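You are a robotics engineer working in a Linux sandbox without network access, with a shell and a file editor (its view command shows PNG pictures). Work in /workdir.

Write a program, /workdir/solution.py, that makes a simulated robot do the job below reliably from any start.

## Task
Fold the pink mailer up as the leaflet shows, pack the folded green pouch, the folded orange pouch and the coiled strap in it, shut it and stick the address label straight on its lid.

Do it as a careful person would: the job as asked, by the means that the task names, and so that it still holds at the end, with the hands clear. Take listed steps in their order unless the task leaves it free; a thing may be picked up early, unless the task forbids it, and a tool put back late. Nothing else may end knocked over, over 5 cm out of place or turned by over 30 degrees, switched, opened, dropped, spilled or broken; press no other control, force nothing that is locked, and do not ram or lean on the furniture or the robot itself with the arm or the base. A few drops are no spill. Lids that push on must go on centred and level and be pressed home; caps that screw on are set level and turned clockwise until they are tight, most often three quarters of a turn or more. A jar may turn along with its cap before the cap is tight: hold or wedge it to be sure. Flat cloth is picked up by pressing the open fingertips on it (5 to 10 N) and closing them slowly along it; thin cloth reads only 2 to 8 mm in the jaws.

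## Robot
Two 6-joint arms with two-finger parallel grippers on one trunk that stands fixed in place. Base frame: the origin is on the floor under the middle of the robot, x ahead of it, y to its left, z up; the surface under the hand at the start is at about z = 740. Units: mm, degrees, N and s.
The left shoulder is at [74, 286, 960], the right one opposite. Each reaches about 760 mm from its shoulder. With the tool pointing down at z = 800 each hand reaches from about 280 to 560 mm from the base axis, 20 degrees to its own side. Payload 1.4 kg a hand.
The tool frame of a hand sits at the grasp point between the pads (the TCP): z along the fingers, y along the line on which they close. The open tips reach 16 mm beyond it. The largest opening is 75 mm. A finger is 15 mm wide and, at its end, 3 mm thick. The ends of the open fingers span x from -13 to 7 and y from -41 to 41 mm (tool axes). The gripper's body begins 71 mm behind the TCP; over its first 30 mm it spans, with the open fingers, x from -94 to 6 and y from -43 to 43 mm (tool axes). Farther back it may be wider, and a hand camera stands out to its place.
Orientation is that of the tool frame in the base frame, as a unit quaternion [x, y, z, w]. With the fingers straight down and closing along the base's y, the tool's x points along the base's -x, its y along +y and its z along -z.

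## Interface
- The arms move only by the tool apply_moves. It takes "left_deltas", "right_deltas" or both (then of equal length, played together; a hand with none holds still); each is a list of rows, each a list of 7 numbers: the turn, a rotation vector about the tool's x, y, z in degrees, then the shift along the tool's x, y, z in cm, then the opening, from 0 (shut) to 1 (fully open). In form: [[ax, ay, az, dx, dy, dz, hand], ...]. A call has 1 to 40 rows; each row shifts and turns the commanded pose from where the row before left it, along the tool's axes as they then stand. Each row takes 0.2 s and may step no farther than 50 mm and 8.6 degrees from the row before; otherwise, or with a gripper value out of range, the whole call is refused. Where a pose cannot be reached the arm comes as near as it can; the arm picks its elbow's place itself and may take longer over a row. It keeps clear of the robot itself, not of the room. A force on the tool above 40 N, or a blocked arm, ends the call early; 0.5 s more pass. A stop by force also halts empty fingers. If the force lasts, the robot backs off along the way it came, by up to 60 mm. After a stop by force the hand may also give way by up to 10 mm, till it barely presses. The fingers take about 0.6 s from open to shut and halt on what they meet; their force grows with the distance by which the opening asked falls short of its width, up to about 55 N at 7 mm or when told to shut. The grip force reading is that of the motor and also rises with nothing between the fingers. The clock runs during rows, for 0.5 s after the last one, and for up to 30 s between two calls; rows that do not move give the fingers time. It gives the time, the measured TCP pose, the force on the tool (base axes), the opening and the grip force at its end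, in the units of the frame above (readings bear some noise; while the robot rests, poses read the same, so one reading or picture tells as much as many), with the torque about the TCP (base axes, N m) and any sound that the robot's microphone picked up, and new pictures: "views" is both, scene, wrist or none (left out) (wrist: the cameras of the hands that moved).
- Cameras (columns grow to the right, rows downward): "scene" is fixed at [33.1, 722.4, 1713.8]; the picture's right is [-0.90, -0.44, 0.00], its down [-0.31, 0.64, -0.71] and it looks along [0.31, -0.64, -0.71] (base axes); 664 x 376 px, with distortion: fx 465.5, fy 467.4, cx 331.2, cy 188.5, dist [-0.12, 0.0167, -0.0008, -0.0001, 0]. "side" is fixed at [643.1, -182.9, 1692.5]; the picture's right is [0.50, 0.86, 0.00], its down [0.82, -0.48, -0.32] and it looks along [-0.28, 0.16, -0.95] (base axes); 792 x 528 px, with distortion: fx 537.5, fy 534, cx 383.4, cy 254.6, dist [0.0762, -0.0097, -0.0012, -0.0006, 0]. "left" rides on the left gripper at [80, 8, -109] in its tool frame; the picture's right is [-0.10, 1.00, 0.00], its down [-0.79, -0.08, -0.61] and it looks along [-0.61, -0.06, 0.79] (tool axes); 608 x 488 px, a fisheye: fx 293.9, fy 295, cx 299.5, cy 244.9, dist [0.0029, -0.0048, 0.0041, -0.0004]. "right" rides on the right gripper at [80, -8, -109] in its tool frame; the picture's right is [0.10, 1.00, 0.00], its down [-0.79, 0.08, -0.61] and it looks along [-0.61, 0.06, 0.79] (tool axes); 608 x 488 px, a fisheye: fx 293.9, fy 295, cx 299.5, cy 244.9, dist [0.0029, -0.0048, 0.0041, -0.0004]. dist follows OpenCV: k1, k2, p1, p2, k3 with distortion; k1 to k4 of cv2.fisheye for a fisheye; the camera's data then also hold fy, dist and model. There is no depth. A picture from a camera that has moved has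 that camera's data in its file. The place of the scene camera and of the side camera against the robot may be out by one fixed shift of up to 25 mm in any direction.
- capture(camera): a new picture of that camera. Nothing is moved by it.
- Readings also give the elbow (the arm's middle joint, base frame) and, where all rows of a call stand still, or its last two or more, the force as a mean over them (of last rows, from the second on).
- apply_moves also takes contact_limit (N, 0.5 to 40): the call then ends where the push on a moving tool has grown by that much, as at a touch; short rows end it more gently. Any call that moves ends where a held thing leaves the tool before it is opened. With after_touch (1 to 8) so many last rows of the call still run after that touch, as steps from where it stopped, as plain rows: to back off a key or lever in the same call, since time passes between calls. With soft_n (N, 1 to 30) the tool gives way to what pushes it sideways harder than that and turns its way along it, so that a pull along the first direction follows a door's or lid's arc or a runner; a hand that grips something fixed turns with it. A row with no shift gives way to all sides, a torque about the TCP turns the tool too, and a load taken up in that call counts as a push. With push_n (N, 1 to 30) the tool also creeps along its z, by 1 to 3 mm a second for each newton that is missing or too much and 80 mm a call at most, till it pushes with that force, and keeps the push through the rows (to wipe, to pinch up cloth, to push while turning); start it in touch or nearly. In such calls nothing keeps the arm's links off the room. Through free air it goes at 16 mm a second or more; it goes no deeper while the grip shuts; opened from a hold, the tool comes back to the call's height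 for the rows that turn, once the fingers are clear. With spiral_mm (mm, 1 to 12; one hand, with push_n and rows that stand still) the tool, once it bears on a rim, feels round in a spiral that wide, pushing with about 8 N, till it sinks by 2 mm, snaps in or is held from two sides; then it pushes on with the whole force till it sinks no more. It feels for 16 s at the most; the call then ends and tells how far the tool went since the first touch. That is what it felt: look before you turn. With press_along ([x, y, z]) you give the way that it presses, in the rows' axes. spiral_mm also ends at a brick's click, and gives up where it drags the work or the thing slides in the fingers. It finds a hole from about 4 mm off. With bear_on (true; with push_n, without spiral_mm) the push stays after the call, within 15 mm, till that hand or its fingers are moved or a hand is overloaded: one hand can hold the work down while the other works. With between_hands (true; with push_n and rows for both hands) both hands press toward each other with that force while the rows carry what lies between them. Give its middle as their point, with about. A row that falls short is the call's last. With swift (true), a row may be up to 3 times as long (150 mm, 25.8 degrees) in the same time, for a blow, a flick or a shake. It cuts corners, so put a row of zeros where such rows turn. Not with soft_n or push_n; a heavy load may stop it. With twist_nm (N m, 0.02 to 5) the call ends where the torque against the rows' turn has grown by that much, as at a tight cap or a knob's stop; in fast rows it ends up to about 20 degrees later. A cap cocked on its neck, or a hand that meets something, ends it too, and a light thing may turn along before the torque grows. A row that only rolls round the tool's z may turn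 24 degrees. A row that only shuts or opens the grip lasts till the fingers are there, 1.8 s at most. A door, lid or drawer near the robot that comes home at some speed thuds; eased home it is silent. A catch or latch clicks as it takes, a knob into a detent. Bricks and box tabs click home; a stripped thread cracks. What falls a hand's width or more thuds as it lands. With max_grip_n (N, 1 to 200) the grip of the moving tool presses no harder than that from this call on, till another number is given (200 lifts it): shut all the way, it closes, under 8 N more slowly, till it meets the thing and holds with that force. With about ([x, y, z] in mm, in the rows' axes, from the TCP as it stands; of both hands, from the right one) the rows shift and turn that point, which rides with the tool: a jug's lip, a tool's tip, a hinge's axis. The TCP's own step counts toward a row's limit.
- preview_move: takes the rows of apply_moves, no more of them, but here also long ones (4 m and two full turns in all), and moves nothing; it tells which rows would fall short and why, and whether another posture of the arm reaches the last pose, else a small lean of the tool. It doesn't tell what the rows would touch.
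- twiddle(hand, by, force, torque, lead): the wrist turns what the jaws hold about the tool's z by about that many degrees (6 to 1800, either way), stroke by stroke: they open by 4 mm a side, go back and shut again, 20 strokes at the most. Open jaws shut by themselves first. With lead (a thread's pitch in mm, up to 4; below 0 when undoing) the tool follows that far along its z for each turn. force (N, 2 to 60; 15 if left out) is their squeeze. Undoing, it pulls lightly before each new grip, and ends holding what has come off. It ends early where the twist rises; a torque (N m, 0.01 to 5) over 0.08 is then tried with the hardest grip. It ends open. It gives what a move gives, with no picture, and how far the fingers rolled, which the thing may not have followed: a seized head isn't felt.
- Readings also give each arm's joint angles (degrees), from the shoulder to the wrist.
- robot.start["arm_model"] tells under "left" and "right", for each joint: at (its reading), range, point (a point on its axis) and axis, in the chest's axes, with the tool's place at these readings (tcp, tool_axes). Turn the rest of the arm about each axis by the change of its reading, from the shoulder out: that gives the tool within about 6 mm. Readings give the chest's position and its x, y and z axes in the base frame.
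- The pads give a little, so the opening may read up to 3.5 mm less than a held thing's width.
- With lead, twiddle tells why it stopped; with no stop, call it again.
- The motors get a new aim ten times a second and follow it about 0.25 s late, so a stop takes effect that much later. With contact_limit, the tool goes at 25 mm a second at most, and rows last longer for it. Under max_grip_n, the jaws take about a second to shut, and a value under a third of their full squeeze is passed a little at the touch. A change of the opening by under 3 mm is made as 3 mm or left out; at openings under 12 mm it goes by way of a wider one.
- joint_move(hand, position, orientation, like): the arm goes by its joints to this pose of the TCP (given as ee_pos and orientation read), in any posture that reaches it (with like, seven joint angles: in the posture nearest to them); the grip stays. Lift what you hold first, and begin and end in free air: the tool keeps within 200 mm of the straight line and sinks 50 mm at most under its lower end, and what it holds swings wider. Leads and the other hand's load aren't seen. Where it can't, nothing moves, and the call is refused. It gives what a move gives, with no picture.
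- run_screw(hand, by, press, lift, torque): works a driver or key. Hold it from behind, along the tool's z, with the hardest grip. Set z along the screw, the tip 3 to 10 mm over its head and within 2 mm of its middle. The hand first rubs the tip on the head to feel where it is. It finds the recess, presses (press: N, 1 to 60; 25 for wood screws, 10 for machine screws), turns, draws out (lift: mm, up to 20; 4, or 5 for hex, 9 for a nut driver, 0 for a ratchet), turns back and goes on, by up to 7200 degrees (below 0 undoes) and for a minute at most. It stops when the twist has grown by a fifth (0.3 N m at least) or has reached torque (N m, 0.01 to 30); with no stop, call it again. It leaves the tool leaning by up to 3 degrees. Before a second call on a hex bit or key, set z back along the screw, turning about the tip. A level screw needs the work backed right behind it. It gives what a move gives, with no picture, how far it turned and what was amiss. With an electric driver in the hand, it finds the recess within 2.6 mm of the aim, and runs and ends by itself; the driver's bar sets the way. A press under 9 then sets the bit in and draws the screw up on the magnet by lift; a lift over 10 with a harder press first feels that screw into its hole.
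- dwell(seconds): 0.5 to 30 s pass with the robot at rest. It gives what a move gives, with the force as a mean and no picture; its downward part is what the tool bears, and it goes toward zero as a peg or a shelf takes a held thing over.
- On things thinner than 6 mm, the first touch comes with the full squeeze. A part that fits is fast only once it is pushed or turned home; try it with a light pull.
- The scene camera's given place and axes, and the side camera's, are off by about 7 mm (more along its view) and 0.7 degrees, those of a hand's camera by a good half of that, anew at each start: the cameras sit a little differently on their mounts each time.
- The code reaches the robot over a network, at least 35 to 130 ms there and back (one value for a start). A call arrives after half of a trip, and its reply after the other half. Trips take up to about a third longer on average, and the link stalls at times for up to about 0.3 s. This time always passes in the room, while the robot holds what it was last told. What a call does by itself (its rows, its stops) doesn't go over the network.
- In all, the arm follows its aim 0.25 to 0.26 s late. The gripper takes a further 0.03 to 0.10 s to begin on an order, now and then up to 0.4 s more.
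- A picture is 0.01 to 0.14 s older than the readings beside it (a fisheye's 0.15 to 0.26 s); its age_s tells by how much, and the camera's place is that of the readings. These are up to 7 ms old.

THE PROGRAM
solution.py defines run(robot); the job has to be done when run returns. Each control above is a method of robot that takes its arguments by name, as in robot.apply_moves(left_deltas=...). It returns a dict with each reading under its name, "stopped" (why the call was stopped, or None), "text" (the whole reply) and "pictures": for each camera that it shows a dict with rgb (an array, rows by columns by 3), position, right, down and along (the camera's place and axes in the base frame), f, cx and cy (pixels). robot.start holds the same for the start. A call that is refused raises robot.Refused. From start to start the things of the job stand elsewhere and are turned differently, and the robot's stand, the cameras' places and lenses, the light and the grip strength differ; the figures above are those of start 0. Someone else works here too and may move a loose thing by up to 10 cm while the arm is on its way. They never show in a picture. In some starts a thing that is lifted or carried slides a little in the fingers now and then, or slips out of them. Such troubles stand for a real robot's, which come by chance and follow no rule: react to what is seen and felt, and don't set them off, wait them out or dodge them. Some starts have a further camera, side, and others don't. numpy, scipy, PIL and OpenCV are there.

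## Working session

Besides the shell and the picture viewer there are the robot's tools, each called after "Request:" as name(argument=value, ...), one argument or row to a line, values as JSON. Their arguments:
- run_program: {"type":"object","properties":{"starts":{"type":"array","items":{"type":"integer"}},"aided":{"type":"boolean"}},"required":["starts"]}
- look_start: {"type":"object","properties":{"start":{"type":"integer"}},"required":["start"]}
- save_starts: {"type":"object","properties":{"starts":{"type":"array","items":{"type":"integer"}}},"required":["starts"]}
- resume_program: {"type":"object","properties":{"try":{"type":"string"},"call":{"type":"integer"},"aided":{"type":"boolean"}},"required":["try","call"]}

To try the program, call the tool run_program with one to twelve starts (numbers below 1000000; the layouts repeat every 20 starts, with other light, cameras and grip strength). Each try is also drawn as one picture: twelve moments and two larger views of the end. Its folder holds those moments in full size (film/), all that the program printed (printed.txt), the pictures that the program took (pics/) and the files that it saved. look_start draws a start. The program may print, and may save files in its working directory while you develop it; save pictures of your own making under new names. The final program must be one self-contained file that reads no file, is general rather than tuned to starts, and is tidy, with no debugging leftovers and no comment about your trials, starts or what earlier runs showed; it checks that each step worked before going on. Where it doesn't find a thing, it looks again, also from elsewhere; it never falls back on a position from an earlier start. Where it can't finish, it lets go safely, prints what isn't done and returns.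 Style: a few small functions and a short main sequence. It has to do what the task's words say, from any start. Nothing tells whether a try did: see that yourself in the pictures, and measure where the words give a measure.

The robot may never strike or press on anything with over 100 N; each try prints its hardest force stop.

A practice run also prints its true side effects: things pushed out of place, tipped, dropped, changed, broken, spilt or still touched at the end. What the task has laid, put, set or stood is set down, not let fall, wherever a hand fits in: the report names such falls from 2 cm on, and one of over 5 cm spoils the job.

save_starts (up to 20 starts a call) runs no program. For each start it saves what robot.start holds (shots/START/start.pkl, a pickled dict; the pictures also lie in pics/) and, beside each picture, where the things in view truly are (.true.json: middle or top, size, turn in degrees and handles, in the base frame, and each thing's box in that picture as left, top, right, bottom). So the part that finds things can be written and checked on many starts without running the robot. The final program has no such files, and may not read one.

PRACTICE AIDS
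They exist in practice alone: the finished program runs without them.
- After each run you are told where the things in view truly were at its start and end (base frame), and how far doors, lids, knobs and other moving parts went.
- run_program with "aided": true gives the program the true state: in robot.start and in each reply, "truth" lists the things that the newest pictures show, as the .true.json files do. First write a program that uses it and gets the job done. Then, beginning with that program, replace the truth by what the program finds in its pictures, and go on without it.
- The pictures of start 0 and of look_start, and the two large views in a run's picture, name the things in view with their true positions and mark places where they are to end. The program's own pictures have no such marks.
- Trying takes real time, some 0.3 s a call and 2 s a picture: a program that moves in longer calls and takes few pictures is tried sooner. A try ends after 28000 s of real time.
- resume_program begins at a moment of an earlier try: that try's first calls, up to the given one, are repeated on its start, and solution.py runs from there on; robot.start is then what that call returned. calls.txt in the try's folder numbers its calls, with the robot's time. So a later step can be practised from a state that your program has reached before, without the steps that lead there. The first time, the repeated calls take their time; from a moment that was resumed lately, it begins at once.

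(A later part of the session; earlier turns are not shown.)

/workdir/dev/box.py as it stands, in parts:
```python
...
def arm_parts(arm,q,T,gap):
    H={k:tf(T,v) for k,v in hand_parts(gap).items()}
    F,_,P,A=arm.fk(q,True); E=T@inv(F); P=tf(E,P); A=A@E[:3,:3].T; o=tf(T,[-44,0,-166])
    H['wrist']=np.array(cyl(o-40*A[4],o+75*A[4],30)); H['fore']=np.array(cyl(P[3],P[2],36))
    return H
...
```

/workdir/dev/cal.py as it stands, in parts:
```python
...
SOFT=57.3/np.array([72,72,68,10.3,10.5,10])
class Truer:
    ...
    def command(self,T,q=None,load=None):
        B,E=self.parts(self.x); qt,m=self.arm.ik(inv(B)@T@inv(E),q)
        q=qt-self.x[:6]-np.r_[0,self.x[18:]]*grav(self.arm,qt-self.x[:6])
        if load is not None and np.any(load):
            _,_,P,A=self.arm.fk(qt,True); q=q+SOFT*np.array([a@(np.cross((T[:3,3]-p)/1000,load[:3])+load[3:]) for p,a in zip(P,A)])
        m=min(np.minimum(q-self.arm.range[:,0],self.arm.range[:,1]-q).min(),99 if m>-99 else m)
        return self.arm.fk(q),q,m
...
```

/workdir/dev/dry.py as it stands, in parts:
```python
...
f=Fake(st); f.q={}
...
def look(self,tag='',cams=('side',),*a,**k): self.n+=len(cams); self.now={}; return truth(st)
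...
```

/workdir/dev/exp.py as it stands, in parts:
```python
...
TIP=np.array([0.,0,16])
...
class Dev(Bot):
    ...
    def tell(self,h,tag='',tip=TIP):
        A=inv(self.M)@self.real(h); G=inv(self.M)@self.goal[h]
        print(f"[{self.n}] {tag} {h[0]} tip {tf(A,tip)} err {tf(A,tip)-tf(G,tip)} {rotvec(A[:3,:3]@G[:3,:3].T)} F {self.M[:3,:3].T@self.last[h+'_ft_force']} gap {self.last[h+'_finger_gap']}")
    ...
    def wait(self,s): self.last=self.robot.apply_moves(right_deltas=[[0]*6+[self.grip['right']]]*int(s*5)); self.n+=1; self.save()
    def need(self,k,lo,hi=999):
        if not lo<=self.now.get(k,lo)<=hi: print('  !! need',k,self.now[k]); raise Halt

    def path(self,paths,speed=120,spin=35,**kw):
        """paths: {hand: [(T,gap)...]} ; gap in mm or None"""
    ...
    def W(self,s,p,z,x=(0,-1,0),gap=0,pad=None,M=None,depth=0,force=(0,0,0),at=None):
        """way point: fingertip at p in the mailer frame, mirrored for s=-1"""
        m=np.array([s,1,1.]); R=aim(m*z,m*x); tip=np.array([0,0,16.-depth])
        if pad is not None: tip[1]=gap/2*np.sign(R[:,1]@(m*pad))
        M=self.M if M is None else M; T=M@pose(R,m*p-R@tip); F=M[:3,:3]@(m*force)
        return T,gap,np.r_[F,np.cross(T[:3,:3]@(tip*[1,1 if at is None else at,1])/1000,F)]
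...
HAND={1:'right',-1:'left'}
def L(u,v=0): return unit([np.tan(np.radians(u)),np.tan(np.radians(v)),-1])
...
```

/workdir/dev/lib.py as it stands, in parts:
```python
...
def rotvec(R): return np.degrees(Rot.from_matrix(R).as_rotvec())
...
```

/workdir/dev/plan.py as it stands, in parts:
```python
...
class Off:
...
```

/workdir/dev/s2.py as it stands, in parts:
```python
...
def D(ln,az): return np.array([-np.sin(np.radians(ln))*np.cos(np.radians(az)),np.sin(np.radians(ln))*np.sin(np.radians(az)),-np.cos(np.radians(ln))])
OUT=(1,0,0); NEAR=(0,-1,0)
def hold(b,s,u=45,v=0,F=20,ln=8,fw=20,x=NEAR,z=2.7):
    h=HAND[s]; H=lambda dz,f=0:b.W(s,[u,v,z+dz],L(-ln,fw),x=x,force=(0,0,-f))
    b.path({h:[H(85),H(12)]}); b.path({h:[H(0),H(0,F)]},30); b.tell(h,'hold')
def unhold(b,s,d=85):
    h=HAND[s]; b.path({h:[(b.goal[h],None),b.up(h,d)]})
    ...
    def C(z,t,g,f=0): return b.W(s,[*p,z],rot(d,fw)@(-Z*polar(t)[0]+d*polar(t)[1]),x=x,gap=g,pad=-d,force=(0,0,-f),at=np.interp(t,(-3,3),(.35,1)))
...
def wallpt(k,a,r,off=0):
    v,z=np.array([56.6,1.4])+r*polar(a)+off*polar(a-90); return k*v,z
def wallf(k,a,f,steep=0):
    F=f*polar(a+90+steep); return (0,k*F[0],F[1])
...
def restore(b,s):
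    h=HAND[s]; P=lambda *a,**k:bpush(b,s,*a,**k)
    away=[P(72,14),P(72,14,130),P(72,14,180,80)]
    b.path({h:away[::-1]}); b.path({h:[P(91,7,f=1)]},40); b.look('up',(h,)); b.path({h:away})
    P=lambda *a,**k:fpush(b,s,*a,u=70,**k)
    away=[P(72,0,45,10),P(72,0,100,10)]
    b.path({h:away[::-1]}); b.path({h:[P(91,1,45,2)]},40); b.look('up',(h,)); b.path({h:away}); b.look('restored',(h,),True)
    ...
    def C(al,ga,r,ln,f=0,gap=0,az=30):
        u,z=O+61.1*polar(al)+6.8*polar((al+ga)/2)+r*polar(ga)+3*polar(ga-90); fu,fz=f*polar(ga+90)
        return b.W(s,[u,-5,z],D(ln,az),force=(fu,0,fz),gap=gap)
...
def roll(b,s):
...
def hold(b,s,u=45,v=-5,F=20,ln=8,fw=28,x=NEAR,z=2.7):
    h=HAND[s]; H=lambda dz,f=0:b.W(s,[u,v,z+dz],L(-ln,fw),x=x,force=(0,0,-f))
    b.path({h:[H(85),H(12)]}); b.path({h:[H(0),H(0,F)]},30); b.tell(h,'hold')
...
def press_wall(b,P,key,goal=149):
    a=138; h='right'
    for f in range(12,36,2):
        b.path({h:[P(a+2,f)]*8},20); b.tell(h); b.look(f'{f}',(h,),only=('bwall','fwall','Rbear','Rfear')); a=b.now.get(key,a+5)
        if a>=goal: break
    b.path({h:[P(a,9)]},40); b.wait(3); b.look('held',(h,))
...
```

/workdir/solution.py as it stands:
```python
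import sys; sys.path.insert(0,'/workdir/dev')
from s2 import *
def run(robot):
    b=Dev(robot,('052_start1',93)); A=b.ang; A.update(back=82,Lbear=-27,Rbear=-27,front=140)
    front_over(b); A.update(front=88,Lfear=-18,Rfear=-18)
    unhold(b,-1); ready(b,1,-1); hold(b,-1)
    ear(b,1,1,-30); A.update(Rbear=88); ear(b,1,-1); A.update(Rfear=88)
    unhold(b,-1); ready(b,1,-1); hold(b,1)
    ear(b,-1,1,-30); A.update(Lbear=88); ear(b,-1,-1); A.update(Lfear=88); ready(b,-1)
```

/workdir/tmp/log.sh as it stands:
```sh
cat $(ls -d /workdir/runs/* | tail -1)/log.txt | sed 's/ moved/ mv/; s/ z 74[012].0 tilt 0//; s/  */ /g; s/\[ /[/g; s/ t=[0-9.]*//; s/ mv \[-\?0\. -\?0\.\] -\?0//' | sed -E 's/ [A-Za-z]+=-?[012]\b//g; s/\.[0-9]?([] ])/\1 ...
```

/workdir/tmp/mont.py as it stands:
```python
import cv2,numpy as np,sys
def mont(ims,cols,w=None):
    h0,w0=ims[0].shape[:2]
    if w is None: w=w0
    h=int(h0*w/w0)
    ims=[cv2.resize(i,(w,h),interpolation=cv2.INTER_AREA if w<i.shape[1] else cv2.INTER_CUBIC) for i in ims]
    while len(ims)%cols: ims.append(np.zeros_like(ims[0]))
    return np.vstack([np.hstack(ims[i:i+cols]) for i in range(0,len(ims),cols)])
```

```bash
cd /workdir && cat >> dev/s2.py <<'EOF'
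def fpush(b,s,a,f=0,r=48,off=2.5,steep=0,u=45,ln=32):
    return b.W(s,[u,*wallpt(-1,a,r,off)],L(-np.interp(a,(45,90),(20,ln)),np.interp(a,(45,90,140),(24,36,26))),x=OUT,force=wallf(-1,a,f,steep))
def front_over(b):
    P=lambda *a,**k:fpush(b,1,*a,**k)
    unhold(b,-1,30); hold(b,-1,45,33,F=25,ln=36,fw=20,x=OUT)
    b.path({'right':[P(50,0,85,14),P(45,0,50,10)]})
    b.path({'right':[P(a,np.clip((a-55)/9,0,5.3)) for a in range(55,136,10)]},50); b.look('135',('right',)); b.need('f',120)
    press_wall(b,lambda a,f:P(a,f,off=1.5,steep=12),'f')
    b.path({'right':[P(140,5),P(120,2),P(100,0),P(80),P(70),P(70,0,100,10)]},60); b.look('rest',('right','side'),True)
EOF
python dev/dry.py 1 2>&1 | cut -c1-200 | head -9
```

```text
   HIT 94 rows 11 l:front/fin-1-9@1
   HIT 95 rows 7 l:lid/body+10@6 l:Lwing/body+7@6
   HIT 96 rows 11 l:front/fin-1+0@1 l:lid/body+9@1 l:Lfear/body+9@1 l:Lwing/body+6@1
   HIT 112 rows 13 l:lid/body+9@1 l:Lwing/body+6@1
   HIT 115 rows 9 l:front/body+9@1 l:Lfear/body+10@1
   HIT 116 rows 12 r:Rbear/fin+1+0@11
   HIT 123 rows 18 r:Rfear/fin-1+1@1
   HIT 128 rows 11 l:front/body+9@1 l:Lfear/body+10@1
   HIT 131 rows 9 r:front/body+9@1 r:Rfear/body+3@1
```

Request:
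resume_program(
  try="052_start1",
  call=93,
  aided=true,
)

```text
start 1: the program crashed; ended at 204 s after 4 calls; force stops 0; side effects: post box is still touched; picture: runs/054_start1/film.png
truly, at the start (base frame, mm): pink mailer middle [390.0, 30.0, 741.0], turned -79.0 degrees; folded green pouch middle [590.0, -368.0, 749.0], turned -75.0 degrees; pink mailer inside top [394.0, 31.0, 743.0], turned -79.0 degrees; folded orange pouch middle [447.0, -394.0, 749.0], turned 95.0 degrees; coiled strap middle [584.0, -140.0, 749.0], turned -96.0 degrees; address label middle [617.0, 230.0, 815.0], turned -74.0 degrees; pink mailer left inner wall middle [353.0, 220.0, 741.0], turned to 0.0 degrees (shut 90.0, open 0.0); pink mailer left wall top middle [359.0, 188.0, 741.0], turned to 0.0 degrees (shut 90.0, open 0.0); pink mailer left outer wall middle [366.0, 154.0, 741.0], turned to -0.0 degrees (shut 90.0, open 0.0); pink mailer left front ear middle [283.0, 129.0, 741.0], turned to -0.0 degrees (shut 90.0, open 0.0); pink mailer left back ear middle [452.0, 162.0, 741.0], turned to 0.0 degrees (shut 90.0, open 0.0); pink mailer left lid wing middle [539.0, 168.0, 741.0], turned to 0.0 degrees (shut 90.0, open 0.0)
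truly, at the end (base frame, mm): pink mailer middle [408.0, 10.0, 741.0], turned -85.0 degrees; folded green pouch middle [590.0, -368.0, 749.0], turned -75.0 degrees; pink mailer inside top [412.0, 10.0, 743.0], turned -85.0 degrees; folded orange pouch middle [447.0, -394.0, 749.0], turned 95.0 degrees; coiled strap middle [484.0, -491.0, 749.0], turned -134.0 degrees; address label middle [617.0, 230.0, 815.0], turned -74.0 degrees; pink mailer back wall middle [468.0, 15.0, 772.0], turned to 82.2 degrees (shut 90.0, open 0.0); pink mailer left back ear middle [469.0, 130.0, 769.0], turned to -27.3 degrees (shut 90.0, open 0.0); pink mailer left outer wall middle [397.0, 136.0, 742.0], turned to 0.0 degrees (shut 90.0, open 0.0); pink mailer right front ear middle [340.0, -114.0, 761.0], turned to 0.1 degrees (shut 90.0, open 0.0); pink mailer front wall middle [329.0, 3.0, 762.0], turned to 41.6 degrees (shut 90.0, open 0.0); pink mailer left wall top middle [394.0, 170.0, 742.0], turned to 0.9 degrees (shut 90.0, open 0.0); pink mailer left lid wing middle [470.0, 123.0, 857.0], turned to 0.0 degrees (shut 90.0, open 0.0); pink mailer lid middle [479.0, 16.0, 857.0], turned to 0.8 degrees (shut 90.0, open 0.0); pink mailer left front ear middle [320.0, 120.0, 761.0], turned to 1.2 degrees (shut 90.0, open 0.0); pink mailer left inner wall middle [391.0, 202.0, 748.0], turned to 11.9 degrees (shut 90.0, open 0.0)
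truly, parts that move: pink mailer left inner wall turns from 90 (shut) to 0 (open) degrees: 0 at the start, 0 to 11.9 on the way, 11.9 at the end; pink mailer left wall top turns from 90 (shut) to 0 (open) degrees: 0 at the start, 0 to 0.9 on the way, 0.9 at the end; pink mailer left outer wall turns from 90 (shut) to 0 (open) degrees: -0 at the start, -0 to -0 on the way, 0 at the end; pink mailer left front ear turns from 90 (shut) to 0 (open) degrees: -0 at the start, -0 to 1.2 on the way, 1.2 at the end; pink mailer left back ear turns from 90 (shut) to 0 (open) degrees: 0 at the start, -27.3 to 0 on the way, -27.3 at the end; pink mailer left lid wing turns from 90 (shut) to 0 (open) degrees: 0 at the start, 0 to 0 on the way, 0 at the end; pink mailer back wall turns from 90 (shut) to 0 (open) degrees: 82.2 at the start, 82.2 to 82.2 on the way, 82.2 at the end; pink mailer right front ear turns from 90 (shut) to 0 (open) degrees: 0.1 at the start, 0.1 to 0.1 on the way, 0.1 at the end
Traceback (most recent call last):
  File "solution.py", line 5, in run
    front_over(b); A.update(front=88,Lfear=-18,Rfear=-18)
    ~~~~~~~~~~^^^
  File "/workdir/dev/s2.py", line 184, in front_over
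    unhold(b,-1,30); hold(b,-1,45,33,F=25,ln=36,fw=20,x=OUT)
                     ~~~~^^^^^^^^^^^^^^^^^^^^^^^^^^^^^^^^^^^
  File "/workdir/dev/s2.py", line 121, in hold
    b.path({h:[H(85),H(12)]}); b.path({h:[H(0),H(0,F)]},30); b.tell(h,'hold')
                               ~~~~~~^^^^^^^^^^^^^^^^^^^^^^
  File "/workdir/dev/exp.py", line 110, in path
    print('  !!',r['stopped']); self.snap('scene'); raise Halt
                                                    ^^^^^^^^^^
exp.Halt
```

```bash
cd /workdir && sh tmp/log.sh
```

```text
 . 96 ['stopped in row 11 (left hand): the arm was blocked (hand on something outside); the commanded pose is now the measured one']
 !! stopped in row 11 (left hand): the arm was blocked (hand on something outside); the commanded pose is now the measured one
```

```bash
cd /workdir && cat > tmp/ff.py <<'EOF'
import sys; sys.path.insert(0,'/workdir/dev')
from plan import *
from s2 import *
o=Off(408,10,-85); tr=pickle.load(open('/workdir/dev/cal_1.pkl','rb'))
for u,v,ln,fw,x,F in((45,33,36,20,OUT,25),(30,30,28,20,OUT,25),(50,8,30,16,OUT,25),(150,0,25,20,OUT,20),(45,-5,8,28,NEAR,20)):
    T,g,w=o.W(-1,[u,v,2.7],L(-ln,fw),x=x,force=(0,0,-F)); C0,q0,_=tr['left'].command(T); C,q,m=tr['left'].command(T,None,w)
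    H=arm_parts(o.arm['left'],q0,T,0)
    print(C[:3,3]-C0[:3,3],np.linalg.norm(rotvec(C[:3,:3]@C0[:3,:3].T)),q-q0,'cam z',H['cam'][:,2].min()-740,H['cam'].mean(0))
EOF
python tmp/ff.py; python tmp/show.py last all 0-999 3 500
```

```text
[-129.9   79.4  -81.4] 31.221574563243944 [ 0.   8.5  5.6 16.4  2.8  1.7] cam z 28.540094210266375 [402.9 199.5 802.1]
[-120.9   78.8  -79.2] 29.057719708823186 [ 0.   8.7  5.7 14.3 -0.4  1.8] cam z 47.559480851148805 [395.6 173.9 819.9]
[-112.    73.5  -68.6] 27.079889771605902 [ 0.   8.1  5.3 13.3  1.7  1.3] cam z 44.3281355696746 [378.7 195.9 816. ]
[-90.4  35.8 -45.6] 19.89834808869367 [ 0.   5.5  3.8 10.3  0.4  1.3] cam z 54.389562276686775 [353.3 286.3 826.1]
[-76.7  53.2 -53.8] 18.844161049154856 [ 0.   6.3  4.1  8.3 -0.9 -0.5] cam z 52.41978475033716 [262.6  53.5 821.2]
/workdir/runs/054_start1 1
```

```bash
cd /workdir && sed -i 's/hold(b,-1,45,33,F=25,ln=36,fw=20,x=OUT)/hold(b,-1,45,30,F=19,ln=34,fw=20,x=OUT)/' dev/s2.py && cat >> dev/s2.py <<'EOF'
def safe(f):
    def run(robot):
        try: f(robot)
        except Halt: pass
    return run
EOF
sed -i 's/^def run/@safe\ndef run/' solution.py
```

```text
(no output)
```

Request:
resume_program(
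  try="052_start1",
  call=93,
  aided=true,
)

```text
start 1: the program ran to its end; ended at 207 s after 6 calls; force stops 0; side effects: post box is still touched; post box front is still touched; picture: runs/055_start1/film.png
truly, at the start (base frame, mm): pink mailer middle [390.0, 30.0, 741.0], turned -79.0 degrees; folded green pouch middle [590.0, -368.0, 749.0], turned -75.0 degrees; pink mailer inside top [394.0, 31.0, 743.0], turned -79.0 degrees; folded orange pouch middle [447.0, -394.0, 749.0], turned 95.0 degrees; coiled strap middle [584.0, -140.0, 749.0], turned -96.0 degrees; address label middle [617.0, 230.0, 815.0], turned -74.0 degrees; pink mailer left inner wall middle [353.0, 220.0, 741.0], turned to 0.0 degrees (shut 90.0, open 0.0); pink mailer left wall top middle [359.0, 188.0, 741.0], turned to 0.0 degrees (shut 90.0, open 0.0); pink mailer left outer wall middle [366.0, 154.0, 741.0], turned to -0.0 degrees (shut 90.0, open 0.0); pink mailer left front ear middle [283.0, 129.0, 741.0], turned to -0.0 degrees (shut 90.0, open 0.0); pink mailer left back ear middle [452.0, 162.0, 741.0], turned to 0.0 degrees (shut 90.0, open 0.0); pink mailer left lid wing middle [539.0, 168.0, 741.0], turned to 0.0 degrees (shut 90.0, open 0.0)
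truly, at the end (base frame, mm): pink mailer middle [418.0, 7.0, 741.0], turned -78.0 degrees; folded green pouch middle [590.0, -368.0, 749.0], turned -75.0 degrees; pink mailer inside top [422.0, 8.0, 743.0], turned -78.0 degrees; folded orange pouch middle [447.0, -394.0, 749.0], turned 95.0 degrees; coiled strap middle [484.0, -491.0, 749.0], turned -134.0 degrees; address label middle [617.0, 230.0, 815.0], turned -74.0 degrees; pink mailer front wall middle [372.0, -3.0, 770.0], turned to 107.9 degrees (shut 90.0, open 0.0); pink mailer back wall middle [478.0, 19.0, 772.0], turned to 82.4 degrees (shut 90.0, open 0.0); pink mailer right front ear middle [396.0, -118.0, 769.0], turned to 0.1 degrees (shut 90.0, open 0.0); pink mailer left outer wall middle [393.0, 131.0, 742.0], turned to 0.1 degrees (shut 90.0, open 0.0); pink mailer left back ear middle [465.0, 134.0, 769.0], turned to -27.3 degrees (shut 90.0, open 0.0); pink mailer left front ear middle [348.0, 112.0, 769.0], turned to 1.2 degrees (shut 90.0, open 0.0); pink mailer right outer wall middle [444.0, -117.0, 742.0], turned to 0.0 degrees (shut 90.0, open 0.0); pink mailer left wall top middle [386.0, 164.0, 742.0], turned to 0.8 degrees (shut 90.0, open 0.0); pink mailer left lid wing middle [466.0, 126.0, 857.0], turned to 0.0 degrees (shut 90.0, open 0.0); pink mailer lid middle [488.0, 22.0, 857.0], turned to 0.8 degrees (shut 90.0, open 0.0)
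truly, parts that move: pink mailer left inner wall turns from 90 (shut) to 0 (open) degrees: 0 at the start, 0 to 11.9 on the way, 11.9 at the end; pink mailer left wall top turns from 90 (shut) to 0 (open) degrees: 0 at the start, 0 to 0.9 on the way, 0.8 at the end; pink mailer left outer wall turns from 90 (shut) to 0 (open) degrees: -0 at the start, -0 to 0.1 on the way, 0.1 at the end; pink mailer left front ear turns from 90 (shut) to 0 (open) degrees: -0 at the start, -0 to 1.2 on the way, 1.2 at the end; pink mailer left back ear turns from 90 (shut) to 0 (open) degrees: 0 at the start, -27.3 to 0 on the way, -27.3 at the end; pink mailer left lid wing turns from 90 (shut) to 0 (open) degrees: 0 at the start, 0 to 0 on the way, 0 at the end; pink mailer back wall turns from 90 (shut) to 0 (open) degrees: 82.2 at the start, 82.2 to 82.4 on the way, 82.4 at the end; pink mailer right front ear turns from 90 (shut) to 0 (open) degrees: 0.1 at the start, 0.1 to 0.1 on the way, 0.1 at the end
```

```bash
cd /workdir && sh tmp/log.sh
```

```text
[96] hold l tip [-49 23 -0] err [-4 -6 -3] [-0 0 -0] F [-3 -3 25] gap 0.0
[99] 135 mv [3 10] 7 | bwall=82 fwall=108 Lbear=-27
 !! need f 108.0
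```

```bash
cd /workdir && cat >> dev/s2.py <<'EOF'
def lean_on(b,h,ways,speed=50,k=1.2,spin=35):
    """the other hand, which holds the box down, takes up the sideways part of the push"""
    o='left' if h=='right' else 'right'; T=b.goal[o]; down=b.load[o][2]
    def counter(w):
        F=np.r_[-k*w[2][:2],down] if len(w)>2 else np.r_[0,0,down]; F[:2]*=min(1,6/(np.linalg.norm(F[:2])+1e-6))
        return T,None,np.r_[F,np.cross(T[:3,:3]@TIP/1000,F)]
    b.path({h:ways,o:[counter(w) for w in ways]},speed,spin)
def front_over(b):
    P=lambda *a,**k:fpush(b,1,*a,**k)
    unhold(b,-1,30); hold(b,-1,40,30,F=17,ln=34,fw=20,x=OUT)
    b.path({'right':[P(50,0,85,14),P(45,0,52,10)]})
    lean_on(b,'right',[P(a,np.clip((a-55)/11,0,5),r=52,steep=np.interp(a,(70,100),(0,15))) for a in range(55,136,10)]); b.look('135',('right',),True); b.need('f',110)
    press_wall(b,lambda a,f:P(a,f,off=1.5,steep=15),'f')
    b.path({'right':[P(140,5),P(120,2),P(100,0),P(80),P(70),P(70,0,100,10)]},60); b.look('rest',('right','side'),True)
def press_wall(b,P,key,goal=149):
    h='right'; a=min(138,b.now.get(key,138)+8)
    for f in range(8,36,2):
        if a>130 and f<12: continue
        lean_on(b,h,[P(a+2,f)]*8,20,1); b.tell(h); b.look(f'{f}',(h,),True,only=('bwall','fwall','Rbear','Rfear')); a=b.now.get(key,a+5)
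        if a>=goal: break
    lean_on(b,h,[P(a,9)],40,0); b.wait(3); b.look('held',(h,))
EOF
```

```text
(no output)
```

Request:
resume_program(
  try="052_start1",
  call=93,
  aided=true,
)

```text
start 1: the program ran to its end; ended at 210 s after 8 calls; force stops 0; side effects: post box is still touched; post box front is still touched; picture: runs/056_start1/film.png
truly, at the start (base frame, mm): pink mailer middle [390.0, 30.0, 741.0], turned -79.0 degrees; folded green pouch middle [590.0, -368.0, 749.0], turned -75.0 degrees; pink mailer inside top [394.0, 31.0, 743.0], turned -79.0 degrees; folded orange pouch middle [447.0, -394.0, 749.0], turned 95.0 degrees; coiled strap middle [584.0, -140.0, 749.0], turned -96.0 degrees; address label middle [617.0, 230.0, 815.0], turned -74.0 degrees; pink mailer left inner wall middle [353.0, 220.0, 741.0], turned to 0.0 degrees (shut 90.0, open 0.0); pink mailer left wall top middle [359.0, 188.0, 741.0], turned to 0.0 degrees (shut 90.0, open 0.0); pink mailer left outer wall middle [366.0, 154.0, 741.0], turned to -0.0 degrees (shut 90.0, open 0.0); pink mailer left front ear middle [283.0, 129.0, 741.0], turned to -0.0 degrees (shut 90.0, open 0.0); pink mailer left back ear middle [452.0, 162.0, 741.0], turned to 0.0 degrees (shut 90.0, open 0.0); pink mailer left lid wing middle [539.0, 168.0, 741.0], turned to 0.0 degrees (shut 90.0, open 0.0)
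truly, at the end (base frame, mm): pink mailer middle [414.0, 15.0, 741.0], turned -84.0 degrees; folded green pouch middle [590.0, -368.0, 749.0], turned -75.0 degrees; pink mailer inside top [418.0, 15.0, 743.0], turned -84.0 degrees; folded orange pouch middle [447.0, -394.0, 749.0], turned 95.0 degrees; coiled strap middle [484.0, -491.0, 749.0], turned -134.0 degrees; address label middle [617.0, 230.0, 815.0], turned -74.0 degrees; pink mailer back wall middle [475.0, 21.0, 772.0], turned to 82.2 degrees (shut 90.0, open 0.0); pink mailer front wall middle [380.0, 11.0, 763.0], turned to 135.1 degrees (shut 90.0, open 0.0); pink mailer right front ear middle [391.0, -106.0, 763.0], turned to -2.5 degrees (shut 90.0, open 0.0); pink mailer left outer wall middle [400.0, 140.0, 741.0], turned to -0.0 degrees (shut 90.0, open 0.0); pink mailer left back ear middle [473.0, 136.0, 769.0], turned to -27.3 degrees (shut 90.0, open 0.0); pink mailer left front ear middle [365.0, 127.0, 763.0], turned to -2.5 degrees (shut 90.0, open 0.0); pink mailer right outer wall middle [428.0, -111.0, 742.0], turned to 0.0 degrees (shut 90.0, open 0.0); pink mailer lid middle [486.0, 23.0, 856.0], turned to 0.7 degrees (shut 90.0, open 0.0); pink mailer left wall top middle [397.0, 174.0, 742.0], turned to 0.8 degrees (shut 90.0, open 0.0); pink mailer right wall top middle [432.0, -145.0, 742.0], turned to -0.1 degrees (shut 90.0, open 0.0)
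truly, parts that move: pink mailer left inner wall turns from 90 (shut) to 0 (open) degrees: 0 at the start, 0 to 11.9 on the way, 11.9 at the end; pink mailer left wall top turns from 90 (shut) to 0 (open) degrees: 0 at the start, 0 to 0.9 on the way, 0.8 at the end; pink mailer left outer wall turns from 90 (shut) to 0 (open) degrees: -0 at the start, -0 to -0 on the way, -0 at the end; pink mailer left front ear turns from 90 (shut) to 0 (open) degrees: -0 at the start, -2.7 to 1.2 on the way, -2.5 at the end; pink mailer left back ear turns from 90 (shut) to 0 (open) degrees: 0 at the start, -27.3 to 0 on the way, -27.3 at the end; pink mailer left lid wing turns from 90 (shut) to 0 (open) degrees: 0 at the start, 0 to 0 on the way, 0 at the end; pink mailer back wall turns from 90 (shut) to 0 (open) degrees: 82.2 at the start, 82.2 to 82.2 on the way, 82.2 at the end; pink mailer right front ear turns from 90 (shut) to 0 (open) degrees: 0.1 at the start, -2.7 to 0.1 on the way, -2.5 at the end
```

```bash
cd /workdir && sh tmp/log.sh
```

```text
[96] hold l tip [-44 26 1 ] err [-4 -3 -1] [-0 0 -0] F [-3 -3 23 ] gap 0.0
[99] 135 mv [-0 1] 1 | bwall=82 fwall=133 Lbear=-27
 . 100 ['stopped in row 10 (left hand): the arm was blocked (hand on something outside); the commanded pose is now the measured one']
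 !! stopped in row 10 (left hand): the arm was blocked (hand on something outside); the commanded pose is now the measured one
```

```bash
cd /workdir && python - <<'EOF'
s=open('dev/cal.py').read()
s=s.replace("q=q+SOFT*np.array([a@(np.cross((T[:3,3]-p)/1000,load[:3])+load[3:]) for p,a in zip(P,A)])","d=SOFT*np.array([a@(np.cross((T[:3,3]-p)/1000,load[:3])+load[3:]) for p,a in zip(P,A)]); q=q+d/max(1,np.abs(d).max()/13.5,np.linalg.norm(d@A)/27)")
open('dev/cal.py','w').write(s)
s=open('dev/s2.py').read()
s=s.replace("lean_on(b,h,[P(a+2,f)]*8,20,1)","lean_on(b,h,[P(a+2,f)]*8,20,1 if a<130 else 0)")
open('dev/s2.py','w').write(s)
EOF
```

```text
(no output)
```

Request:
resume_program(
  try="052_start1",
  call=93,
  aided=true,
)

```text
start 1: the program ran to its end; ended at 309 s after 53 calls; force stops 0; side effects: post box is still touched; picture: runs/057_start1/film.png
truly, at the start (base frame, mm): pink mailer middle [390.0, 30.0, 741.0], turned -79.0 degrees; folded green pouch middle [590.0, -368.0, 749.0], turned -75.0 degrees; pink mailer inside top [394.0, 31.0, 743.0], turned -79.0 degrees; folded orange pouch middle [447.0, -394.0, 749.0], turned 95.0 degrees; coiled strap middle [584.0, -140.0, 749.0], turned -96.0 degrees; address label middle [617.0, 230.0, 815.0], turned -74.0 degrees; pink mailer left inner wall middle [353.0, 220.0, 741.0], turned to 0.0 degrees (shut 90.0, open 0.0); pink mailer left wall top middle [359.0, 188.0, 741.0], turned to 0.0 degrees (shut 90.0, open 0.0); pink mailer left outer wall middle [366.0, 154.0, 741.0], turned to -0.0 degrees (shut 90.0, open 0.0); pink mailer left front ear middle [283.0, 129.0, 741.0], turned to -0.0 degrees (shut 90.0, open 0.0); pink mailer left back ear middle [452.0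, 162.0, 741.0], turned to 0.0 degrees (shut 90.0, open 0.0); pink mailer left lid wing middle [539.0, 168.0, 741.0], turned to 0.0 degrees (shut 90.0, open 0.0)
truly, at the end (base frame, mm): pink mailer middle [409.0, 11.0, 741.0], turned -84.0 degrees; folded green pouch middle [590.0, -368.0, 749.0], turned -75.0 degrees; pink mailer inside top [413.0, 11.0, 743.0], turned -84.0 degrees; folded orange pouch middle [447.0, -394.0, 749.0], turned 95.0 degrees; coiled strap middle [484.0, -491.0, 749.0], turned -134.0 degrees; address label middle [617.0, 230.0, 815.0], turned -74.0 degrees; pink mailer right front ear middle [383.0, -87.0, 773.0], turned to 85.0 degrees (shut 90.0, open 0.0); pink mailer right back ear middle [458.0, -79.0, 776.0], turned to 86.5 degrees (shut 90.0, open 0.0); pink mailer front wall middle [349.0, 5.0, 772.0], turned to 83.0 degrees (shut 90.0, open 0.0); pink mailer right outer wall middle [421.0, -115.0, 742.0], turned to 0.1 degrees (shut 90.0, open 0.0); pink mailer back wall middle [473.0, 17.0, 771.0], turned to 73.8 degrees (shut 90.0, open 0.0); pink mailer right wall top middle [424.0, -149.0, 742.0], turned to 0.2 degrees (shut 90.0, open 0.0); pink mailer left inner wall middle [390.0, 203.0, 748.0], turned to 11.9 degrees (shut 90.0, open 0.0); pink mailer lid middle [497.0, 19.0, 853.0], turned to 0.7 degrees (shut 90.0, open 0.0); pink mailer left front ear middle [365.0, 100.0, 773.0], turned to 89.5 degrees (shut 90.0, open 0.0); pink mailer right inner wall middle [428.0, -182.0, 745.0], turned to 5.3 degrees (shut 90.0, open 0.0)
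truly, parts that move: pink mailer left inner wall turns from 90 (shut) to 0 (open) degrees: 0 at the start, 0 to 11.9 on the way, 11.9 at the end; pink mailer left wall top turns from 90 (shut) to 0 (open) degrees: 0 at the start, 0 to 0.9 on the way, 0.8 at the end; pink mailer left outer wall turns from 90 (shut) to 0 (open) degrees: -0 at the start, -0 to -0 on the way, 0 at the end; pink mailer left front ear turns from 90 (shut) to 0 (open) degrees: -0 at the start, -60.4 to 156.3 on the way, 89.5 at the end; pink mailer left back ear turns from 90 (shut) to 0 (open) degrees: 0 at the start, -27.3 to 148.6 on the way, 84.8 at the end; pink mailer left lid wing turns from 90 (shut) to 0 (open) degrees: 0 at the start, 0 to 0 on the way, 0 at the end; pink mailer back wall turns from 90 (shut) to 0 (open) degrees: 82.2 at the start, 73.8 to 82.3 on the way, 73.8 at the end; pink mailer right front ear turns from 90 (shut) to 0 (open) degrees: 0.1 at the start, -60.4 to 149.3 on the way, 85 at the end
```

```bash
cd /workdir && sh tmp/log.sh
```

```text
[96] hold l tip [-44 25 0] err [-4 -4 -1] [-0 0 -0] F [-2 -2 22] gap 0.0
[99] 135 mv [-1 0] 1 | bwall=82 fwall=134 Lbear=-27
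[100] r tip [47 -20 32] err [2 -0 -0] [0 -0 -0] F [-1 -3 9] gap 0.0
[101] 12 | bwall=82 fwall=141 Rbear=-27 Rfear=-13
[102] r tip [47 -19 29] err [2 -0 -1] [0 -0 -0] F [-1 -4 11] gap 0.0
[103] 14 | bwall=82 fwall=144 Rbear=-27 Rfear=-22
[104] r tip [47 -19 26] err [2 -1 -2] [-0 -0 -0] F [-1 -3 13] gap 0.0
[105] 16 mv [0 1 ] 0 | bwall=82 fwall=148 Rbear=-27 Rfear=-29
[106] r tip [47 -18 20] err [2 -2 -6] [-0 -0 -0] F [-1 -0 10] gap 0.0
[107] 18 | bwall=82 fwall=155 Rbear=-27 Rfear=-59
[110] held | bwall=82 fwall=155 Lbear=-27 Lfear=-60 Rbear=-27 Rfear=-60
[113] rest | bwall=82 fwall=121 Lbear=-27 Lfear=-32 Linn=12 Rfear=-32
[117] hold l tip [-50 -8 2] err [-5 -3 -0] [-0 0 0] F [-2 -1 24] gap 0.0
[119] r tip [59 39 31 ] err [-2 3 7] [1 1 0] F [0 -1 1] gap 0.0
[121] ear mv [1 -0] 0 | bwall=78 fwall=92 Lfear=-32 Rbear=151 Rfear=-32
[123] rest mv [1 -0] 0 | bwall=78 fwall=92 Lfear=-32 Rbear=87 Rfear=-32 Rinn=5
[125] r tip [65 -38 18] err [3 -3 -5 ] [-0 -1 -0] F [-0 4 -1] gap 0.0
[127] ear mv [-0 1] 0 | bwall=78 fwall=83 Lbear=-27 Lfear=-32 Rbear=86 Rfear=149
[129] rest mv [-0 1] 0 | bwall=78 fwall=83 Lbear=-27 Lfear=-32 Rbear=86 Rfear=85 Rinn=5
[133] hold r tip [47 -10 -2] err [2 -5 -4] [-1 -0 0] F [-0 -0 20] gap 0.0
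[135] l tip [-59 40 30 ] err [3 5 6] [1 -1 0] F [-3 -2 1] gap 0.0
[137] ear | bwall=74 fwall=83 Lbear=149 Rbear=86 Rfear=85
[139] rest | bwall=74 fwall=83 Lbear=85 Linn=12 Rbear=86 Rfear=85
[141] l tip [-62 -41 22] err [-0 -5 -1] [-1 -0 -0] F [0 3 -1] gap 0.0
[143] ear | bwall=74 fwall=83 Lbear=85 Lfear=156 Rbear=86 Rfear=85
[145] rest | bwall=74 fwall=83 Lbear=85 Lfear=90 Linn=12 Rbear=86 Rfear=85
```

```bash
cd /workdir && python tmp/show.py last all 112,113,129,145 4 450; tail -3 runs/057_start1/calls.txt | cut -c1-100; cat > solution.py <<'EOF'
import sys; sys.path.insert(0,'/workdir/dev')
from s2 import *
@safe
def run(robot):
    b=Dev(robot,('057_start1',146)); A=b.ang; A.update(back=80,front=85,Lbear=86,Rbear=86,Lfear=88,Rfear=86)
    restore(b,-1); A.update(back=88,front=88)
    roll(b,-1)
EOF
python dev/dry.py 1 2>&1 | cut -c1-200
```

```text
/workdir/runs/057_start1 4
144 306.0 s apply_moves
145 306.1 s capture
146 309.3 s apply_moves
   HIT 147 rows 13 l:Lwing/body-6@12
   HIT 148 rows 3 l:back/fin-1-1@1 l:Lbear/fin-1+1@1 l:Lwing/body-18@2
   HIT 150 rows 7 l:Lwing/body-4@1
   HIT 157 rows 7 l:table/body+6@1
   HIT 166 rows 2 l:Lfear/body+7@1
   HIT 168 rows 2 l:Lfear/body+3@1
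   HIT 170 rows 2 l:Lfear/body+0@1
   HIT 172 rows 5 l:Lfear/body-1@4 l:table/cam+10@4
   HIT 174 rows 5 l:Lfear/fin+1-3@1 l:Lbear/fin+1-5@1 l:table/cam+10@1
   HIT 176 rows 8 l:Lfear/body-1@1 l:Lbear/fin+1-3@1 l:table/cam+10@1
dry done 178
```

View /workdir/tmp/o.png

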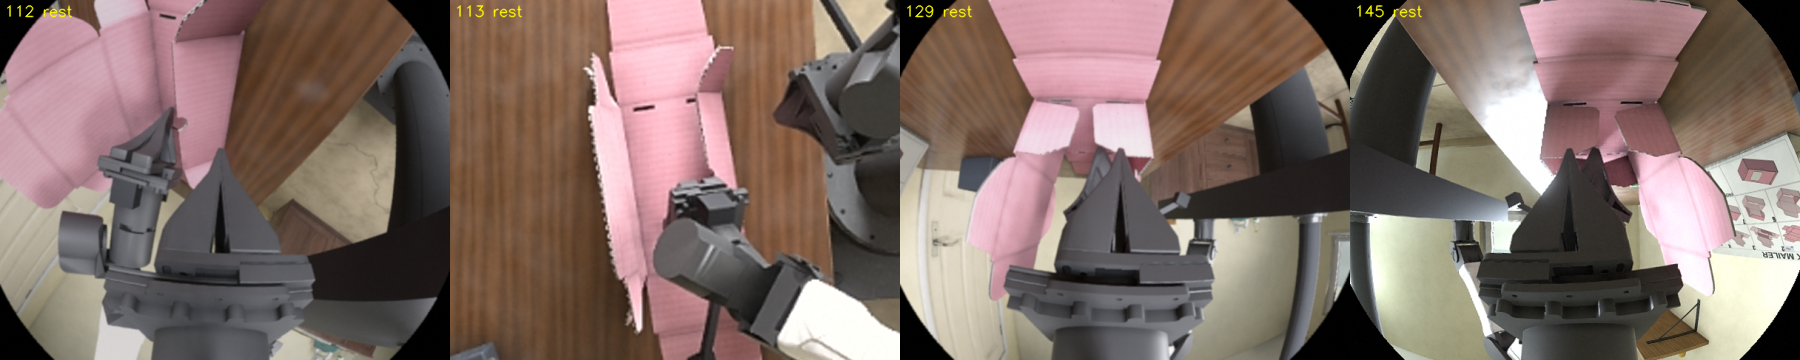

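```bash
cd /workdir && cat >> dev/s2.py <<'EOF'
def bpush(b,s,a,off=8,u=120,r=125,f=0): return b.W(s,[u,*wallpt(1,a,r,off)],D(58,0),force=wallf(1,a,f))
def restore(b,s,to=94):
    h=HAND[s]; P=lambda *a,**k:bpush(b,s,*a,**k)
    away=[P(68,12),P(68,12,175),bpush(b,s,100,0,190,110)]
    b.path({h:away[::-1]}); b.path({h:[P(80),P(to,f=.5)]},60); b.look('up',(h,)); b.path({h:[P(80)]+away})
    P=lambda *a,**k:fpush(b,s,*a,u=70,ln=20,**k)
    away=[P(72,0,45,10),P(72,0,100,10)]
    b.path({h:away[::-1]}); b.path({h:[P(to-2,1,45,2)]},40); b.look('up',(h,)); b.path({h:away}); b.look('restored',(h,),True)
EOF
python dev/dry.py 1 2>&1 | cut -c1-200 | head -5
```

```text
   HIT 148 rows 6 l:Lwing/fin-1+0@4
   HIT 150 rows 11 l:Lwing/fin-1+0@1
   HIT 157 rows 7 l:table/body+6@1
   HIT 166 rows 2 l:Lfear/body+7@1
   HIT 168 rows 2 l:Lfear/body+3@1
```

Request:
resume_program(
  try="057_start1",
  call=146,
  aided=true,
)

```text
start 1: the program ran to its end; ended at 357 s after 34 calls; force stops 0; side effects: none; picture: runs/058_start1/film.png
truly, at the start (base frame, mm): pink mailer middle [390.0, 30.0, 741.0], turned -79.0 degrees; folded green pouch middle [590.0, -368.0, 749.0], turned -75.0 degrees; pink mailer inside top [394.0, 31.0, 743.0], turned -79.0 degrees; folded orange pouch middle [447.0, -394.0, 749.0], turned 95.0 degrees; coiled strap middle [584.0, -140.0, 749.0], turned -96.0 degrees; address label middle [617.0, 230.0, 815.0], turned -74.0 degrees; pink mailer left inner wall middle [353.0, 220.0, 741.0], turned to 0.0 degrees (shut 90.0, open 0.0); pink mailer left wall top middle [359.0, 188.0, 741.0], turned to 0.0 degrees (shut 90.0, open 0.0); pink mailer left outer wall middle [366.0, 154.0, 741.0], turned to -0.0 degrees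 (shut 90.0, open 0.0); pink mailer left front ear middle [283.0, 129.0, 741.0], turned to -0.0 degrees (shut 90.0, open 0.0); pink mailer left back ear middle [452.0, 162.0, 741.0], turned to 0.0 degrees (shut 90.0, open 0.0); pink mailer left lid wing middle [539.0, 168.0, 741.0], turned to 0.0 degrees (shut 90.0, open 0.0)
truly, at the end (base frame, mm): pink mailer middle [435.0, 14.0, 741.0], turned -86.0 degrees; folded green pouch middle [590.0, -368.0, 749.0], turned -75.0 degrees; pink mailer inside top [439.0, 14.0, 743.0], turned -86.0 degrees; folded orange pouch middle [447.0, -394.0, 749.0], turned 95.0 degrees; coiled strap middle [484.0, -491.0, 749.0], turned -134.0 degrees; address label middle [617.0, 230.0, 815.0], turned -74.0 degrees; pink mailer left outer wall middle [428.0, 109.0, 772.0], turned to 89.7 degrees (shut 90.0, open 0.0); pink mailer left inner wall middle [429.0, 102.0, 774.0], turned to 104.2 degrees (shut 90.0, open 0.0); pink mailer left front ear middle [393.0, 104.0, 774.0], turned to 89.5 degrees (shut 90.0, open 0.0); pink mailer left wall top middle [428.0, 106.0, 803.0], turned to 74.9 degrees (shut 90.0, open 0.0); pink mailer right front ear middle [407.0, -83.0, 774.0], turned to 84.6 degrees (shut 90.0, open 0.0); pink mailer front wall middle [375.0, 9.0, 771.0], turned to 82.9 degrees (shut 90.0, open 0.0); pink mailer right back ear middle [475.0, -78.0, 772.0], turned to 86.1 degrees (shut 90.0, open 0.0); pink mailer right outer wall middle [444.0, -112.0, 742.0], turned to 0.0 degrees (shut 90.0, open 0.0); pink mailer back wall middle [493.0, 18.0, 772.0], turned to 87.4 degrees (shut 90.0, open 0.0); pink mailer right wall top middle [447.0, -146.0, 742.0], turned to 0.1 degrees (shut 90.0, open 0.0)
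truly, parts that move: pink mailer left inner wall turns from 90 (shut) to 0 (open) degrees: 0 at the start, 0 to 107.4 on the way, 104.2 at the end; pink mailer left wall top turns from 90 (shut) to 0 (open) degrees: 0 at the start, 0 to 98.1 on the way, 74.9 at the end; pink mailer left outer wall turns from 90 (shut) to 0 (open) degrees: -0 at the start, -0 to 90.4 on the way, 89.7 at the end; pink mailer left front ear turns from 90 (shut) to 0 (open) degrees: -0 at the start, -60.4 to 156.3 on the way, 89.5 at the end; pink mailer left back ear turns from 90 (shut) to 0 (open) degrees: 0 at the start, -27.3 to 148.6 on the way, 89.5 at the end; pink mailer left lid wing turns from 90 (shut) to 0 (open) degrees: 0 at the start, 0 to 4.5 on the way, 1.3 at the end; pink mailer back wall turns from 90 (shut) to 0 (open) degrees: 82.2 at the start, 73.8 to 92.4 on the way, 87.4 at the end; pink mailer right front ear turns from 90 (shut) to 0 (open) degrees: 0.1 at the start, -60.4 to 149.3 on the way, 84.6 at the end
```

```bash
cd /workdir && sh tmp/log.sh; python tmp/show.py last all 155-999 4 450
```

```text
[149] up | bwall=92 fwall=83 Lbear=85 Lwing=4 Rbear=86 Rfear=85
[153] up | bwall=92 fwall=90 Lbear=85 Lfear=90 Rbear=86 Rfear=85
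[155] restored | bwall=92 fwall=90 Lfear=90 Rbear=86 Rfear=85 Rinn=5
[158] l tip [-77 -8 103] err [0 -3 -2] [-0 -0 -0] F [-0 -0 2] gap 0.0
[159] up | bwall=89 fwall=90 Lfear=90 Linn=22 Lout=90 Ltop=8 Rbear=86 Rfear=85
[160] l tip [-74 26 55] err [1 -1 1] [0 -0 0 ] F [-0 -0 3 ] gap 53.6
[161] 180 mv [9 12] -8 | bwall=89 fwall=90 Lbear=90 Lfear=90 Linn=44 Lout=90 Ltop=43 Rbear=86 Rfear=85
[162] l tip [-80 31 32] err [-3 -2 -1] [-0 0 0] F [2 1 -0] gap 42.9
[163] 220 mv [9 12] -8 | bwall=89 fwall=90 Lbear=89 Lfear=89 Linn=44 Lout=89 Ltop=98 Rbear=86 Rfear=85
[164] l tip [-76 33 30] err [6 -0 4] [0 -1 -0] F [1 -1 1] gap 31.1
[165] 240 mv [9 12] -8 | bwall=89 fwall=90 Lbear=89 Lfear=89 Linn=52 Lout=89 Ltop=98 Rbear=86 Rfear=85
 . 166 ['stopped in row 2 (left hand): the held thing left the tool; the commanded pose is now the measured one']
[167] l tip [-89 36 24] err [-2 2 3] [0 0 0] F [0 0 1] gap 21.5
[168] 256 mv [-0 21] -5 | bwall=88 fwall=90 Lbear=89 Lfear=89 Linn=79 Lout=89 Ltop=86 Rbear=86 Rfear=85
 . 169 ['stopped in row 2 (left hand): the held thing left the tool; the commanded pose is now the measured one']
[170] l tip [-87 38 25] err [4 4 9] [1 -1 0] F [-1 -1 2] gap 12.9
[171] 14 mv [2 26] -3 | bwall=88 fwall=85 Lbear=90 Lfear=90 Linn=104 Lout=90 Ltop=71 Rbear=86 Rfear=85
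[172] l tip [-89 39 23] err [2 5 11] [1 -0 0] F [-0 -4 11] gap 13.3
[173] dn mv [2 26] -3 | bwall=88 fwall=85 Lbear=90 Lfear=90 Linn=104 Lout=90 Ltop=71 Rbear=86 Rfear=85
[174] l tip [-93 35 9] err [-1 1 -0] [1 0 0] F [0 -0 18] gap 12.6
[175] press mv [1 27 ] -2 | bwall=88 fwall=83 Lbear=90 Lfear=90 Linn=107 Lout=90 Ltop=70 Rbear=86 Rfear=85
[176] l tip [-93 35 10] err [-1 1 0] [1 0 0] F [1 0 19 ] gap 8.5
[177] pinch mv [2 27] -2 | bwall=87 fwall=83 Lbear=90 Lfear=90 Linn=107 Lout=90 Ltop=73 Rbear=86 Rfear=85
[180] open mv [-0 26] -2 | bwall=87 fwall=83 Lbear=90 Lfear=90 Linn=104 Lout=90 Ltop=75 Rbear=86 Rfear=85
/workdir/runs/058_start1 12
```

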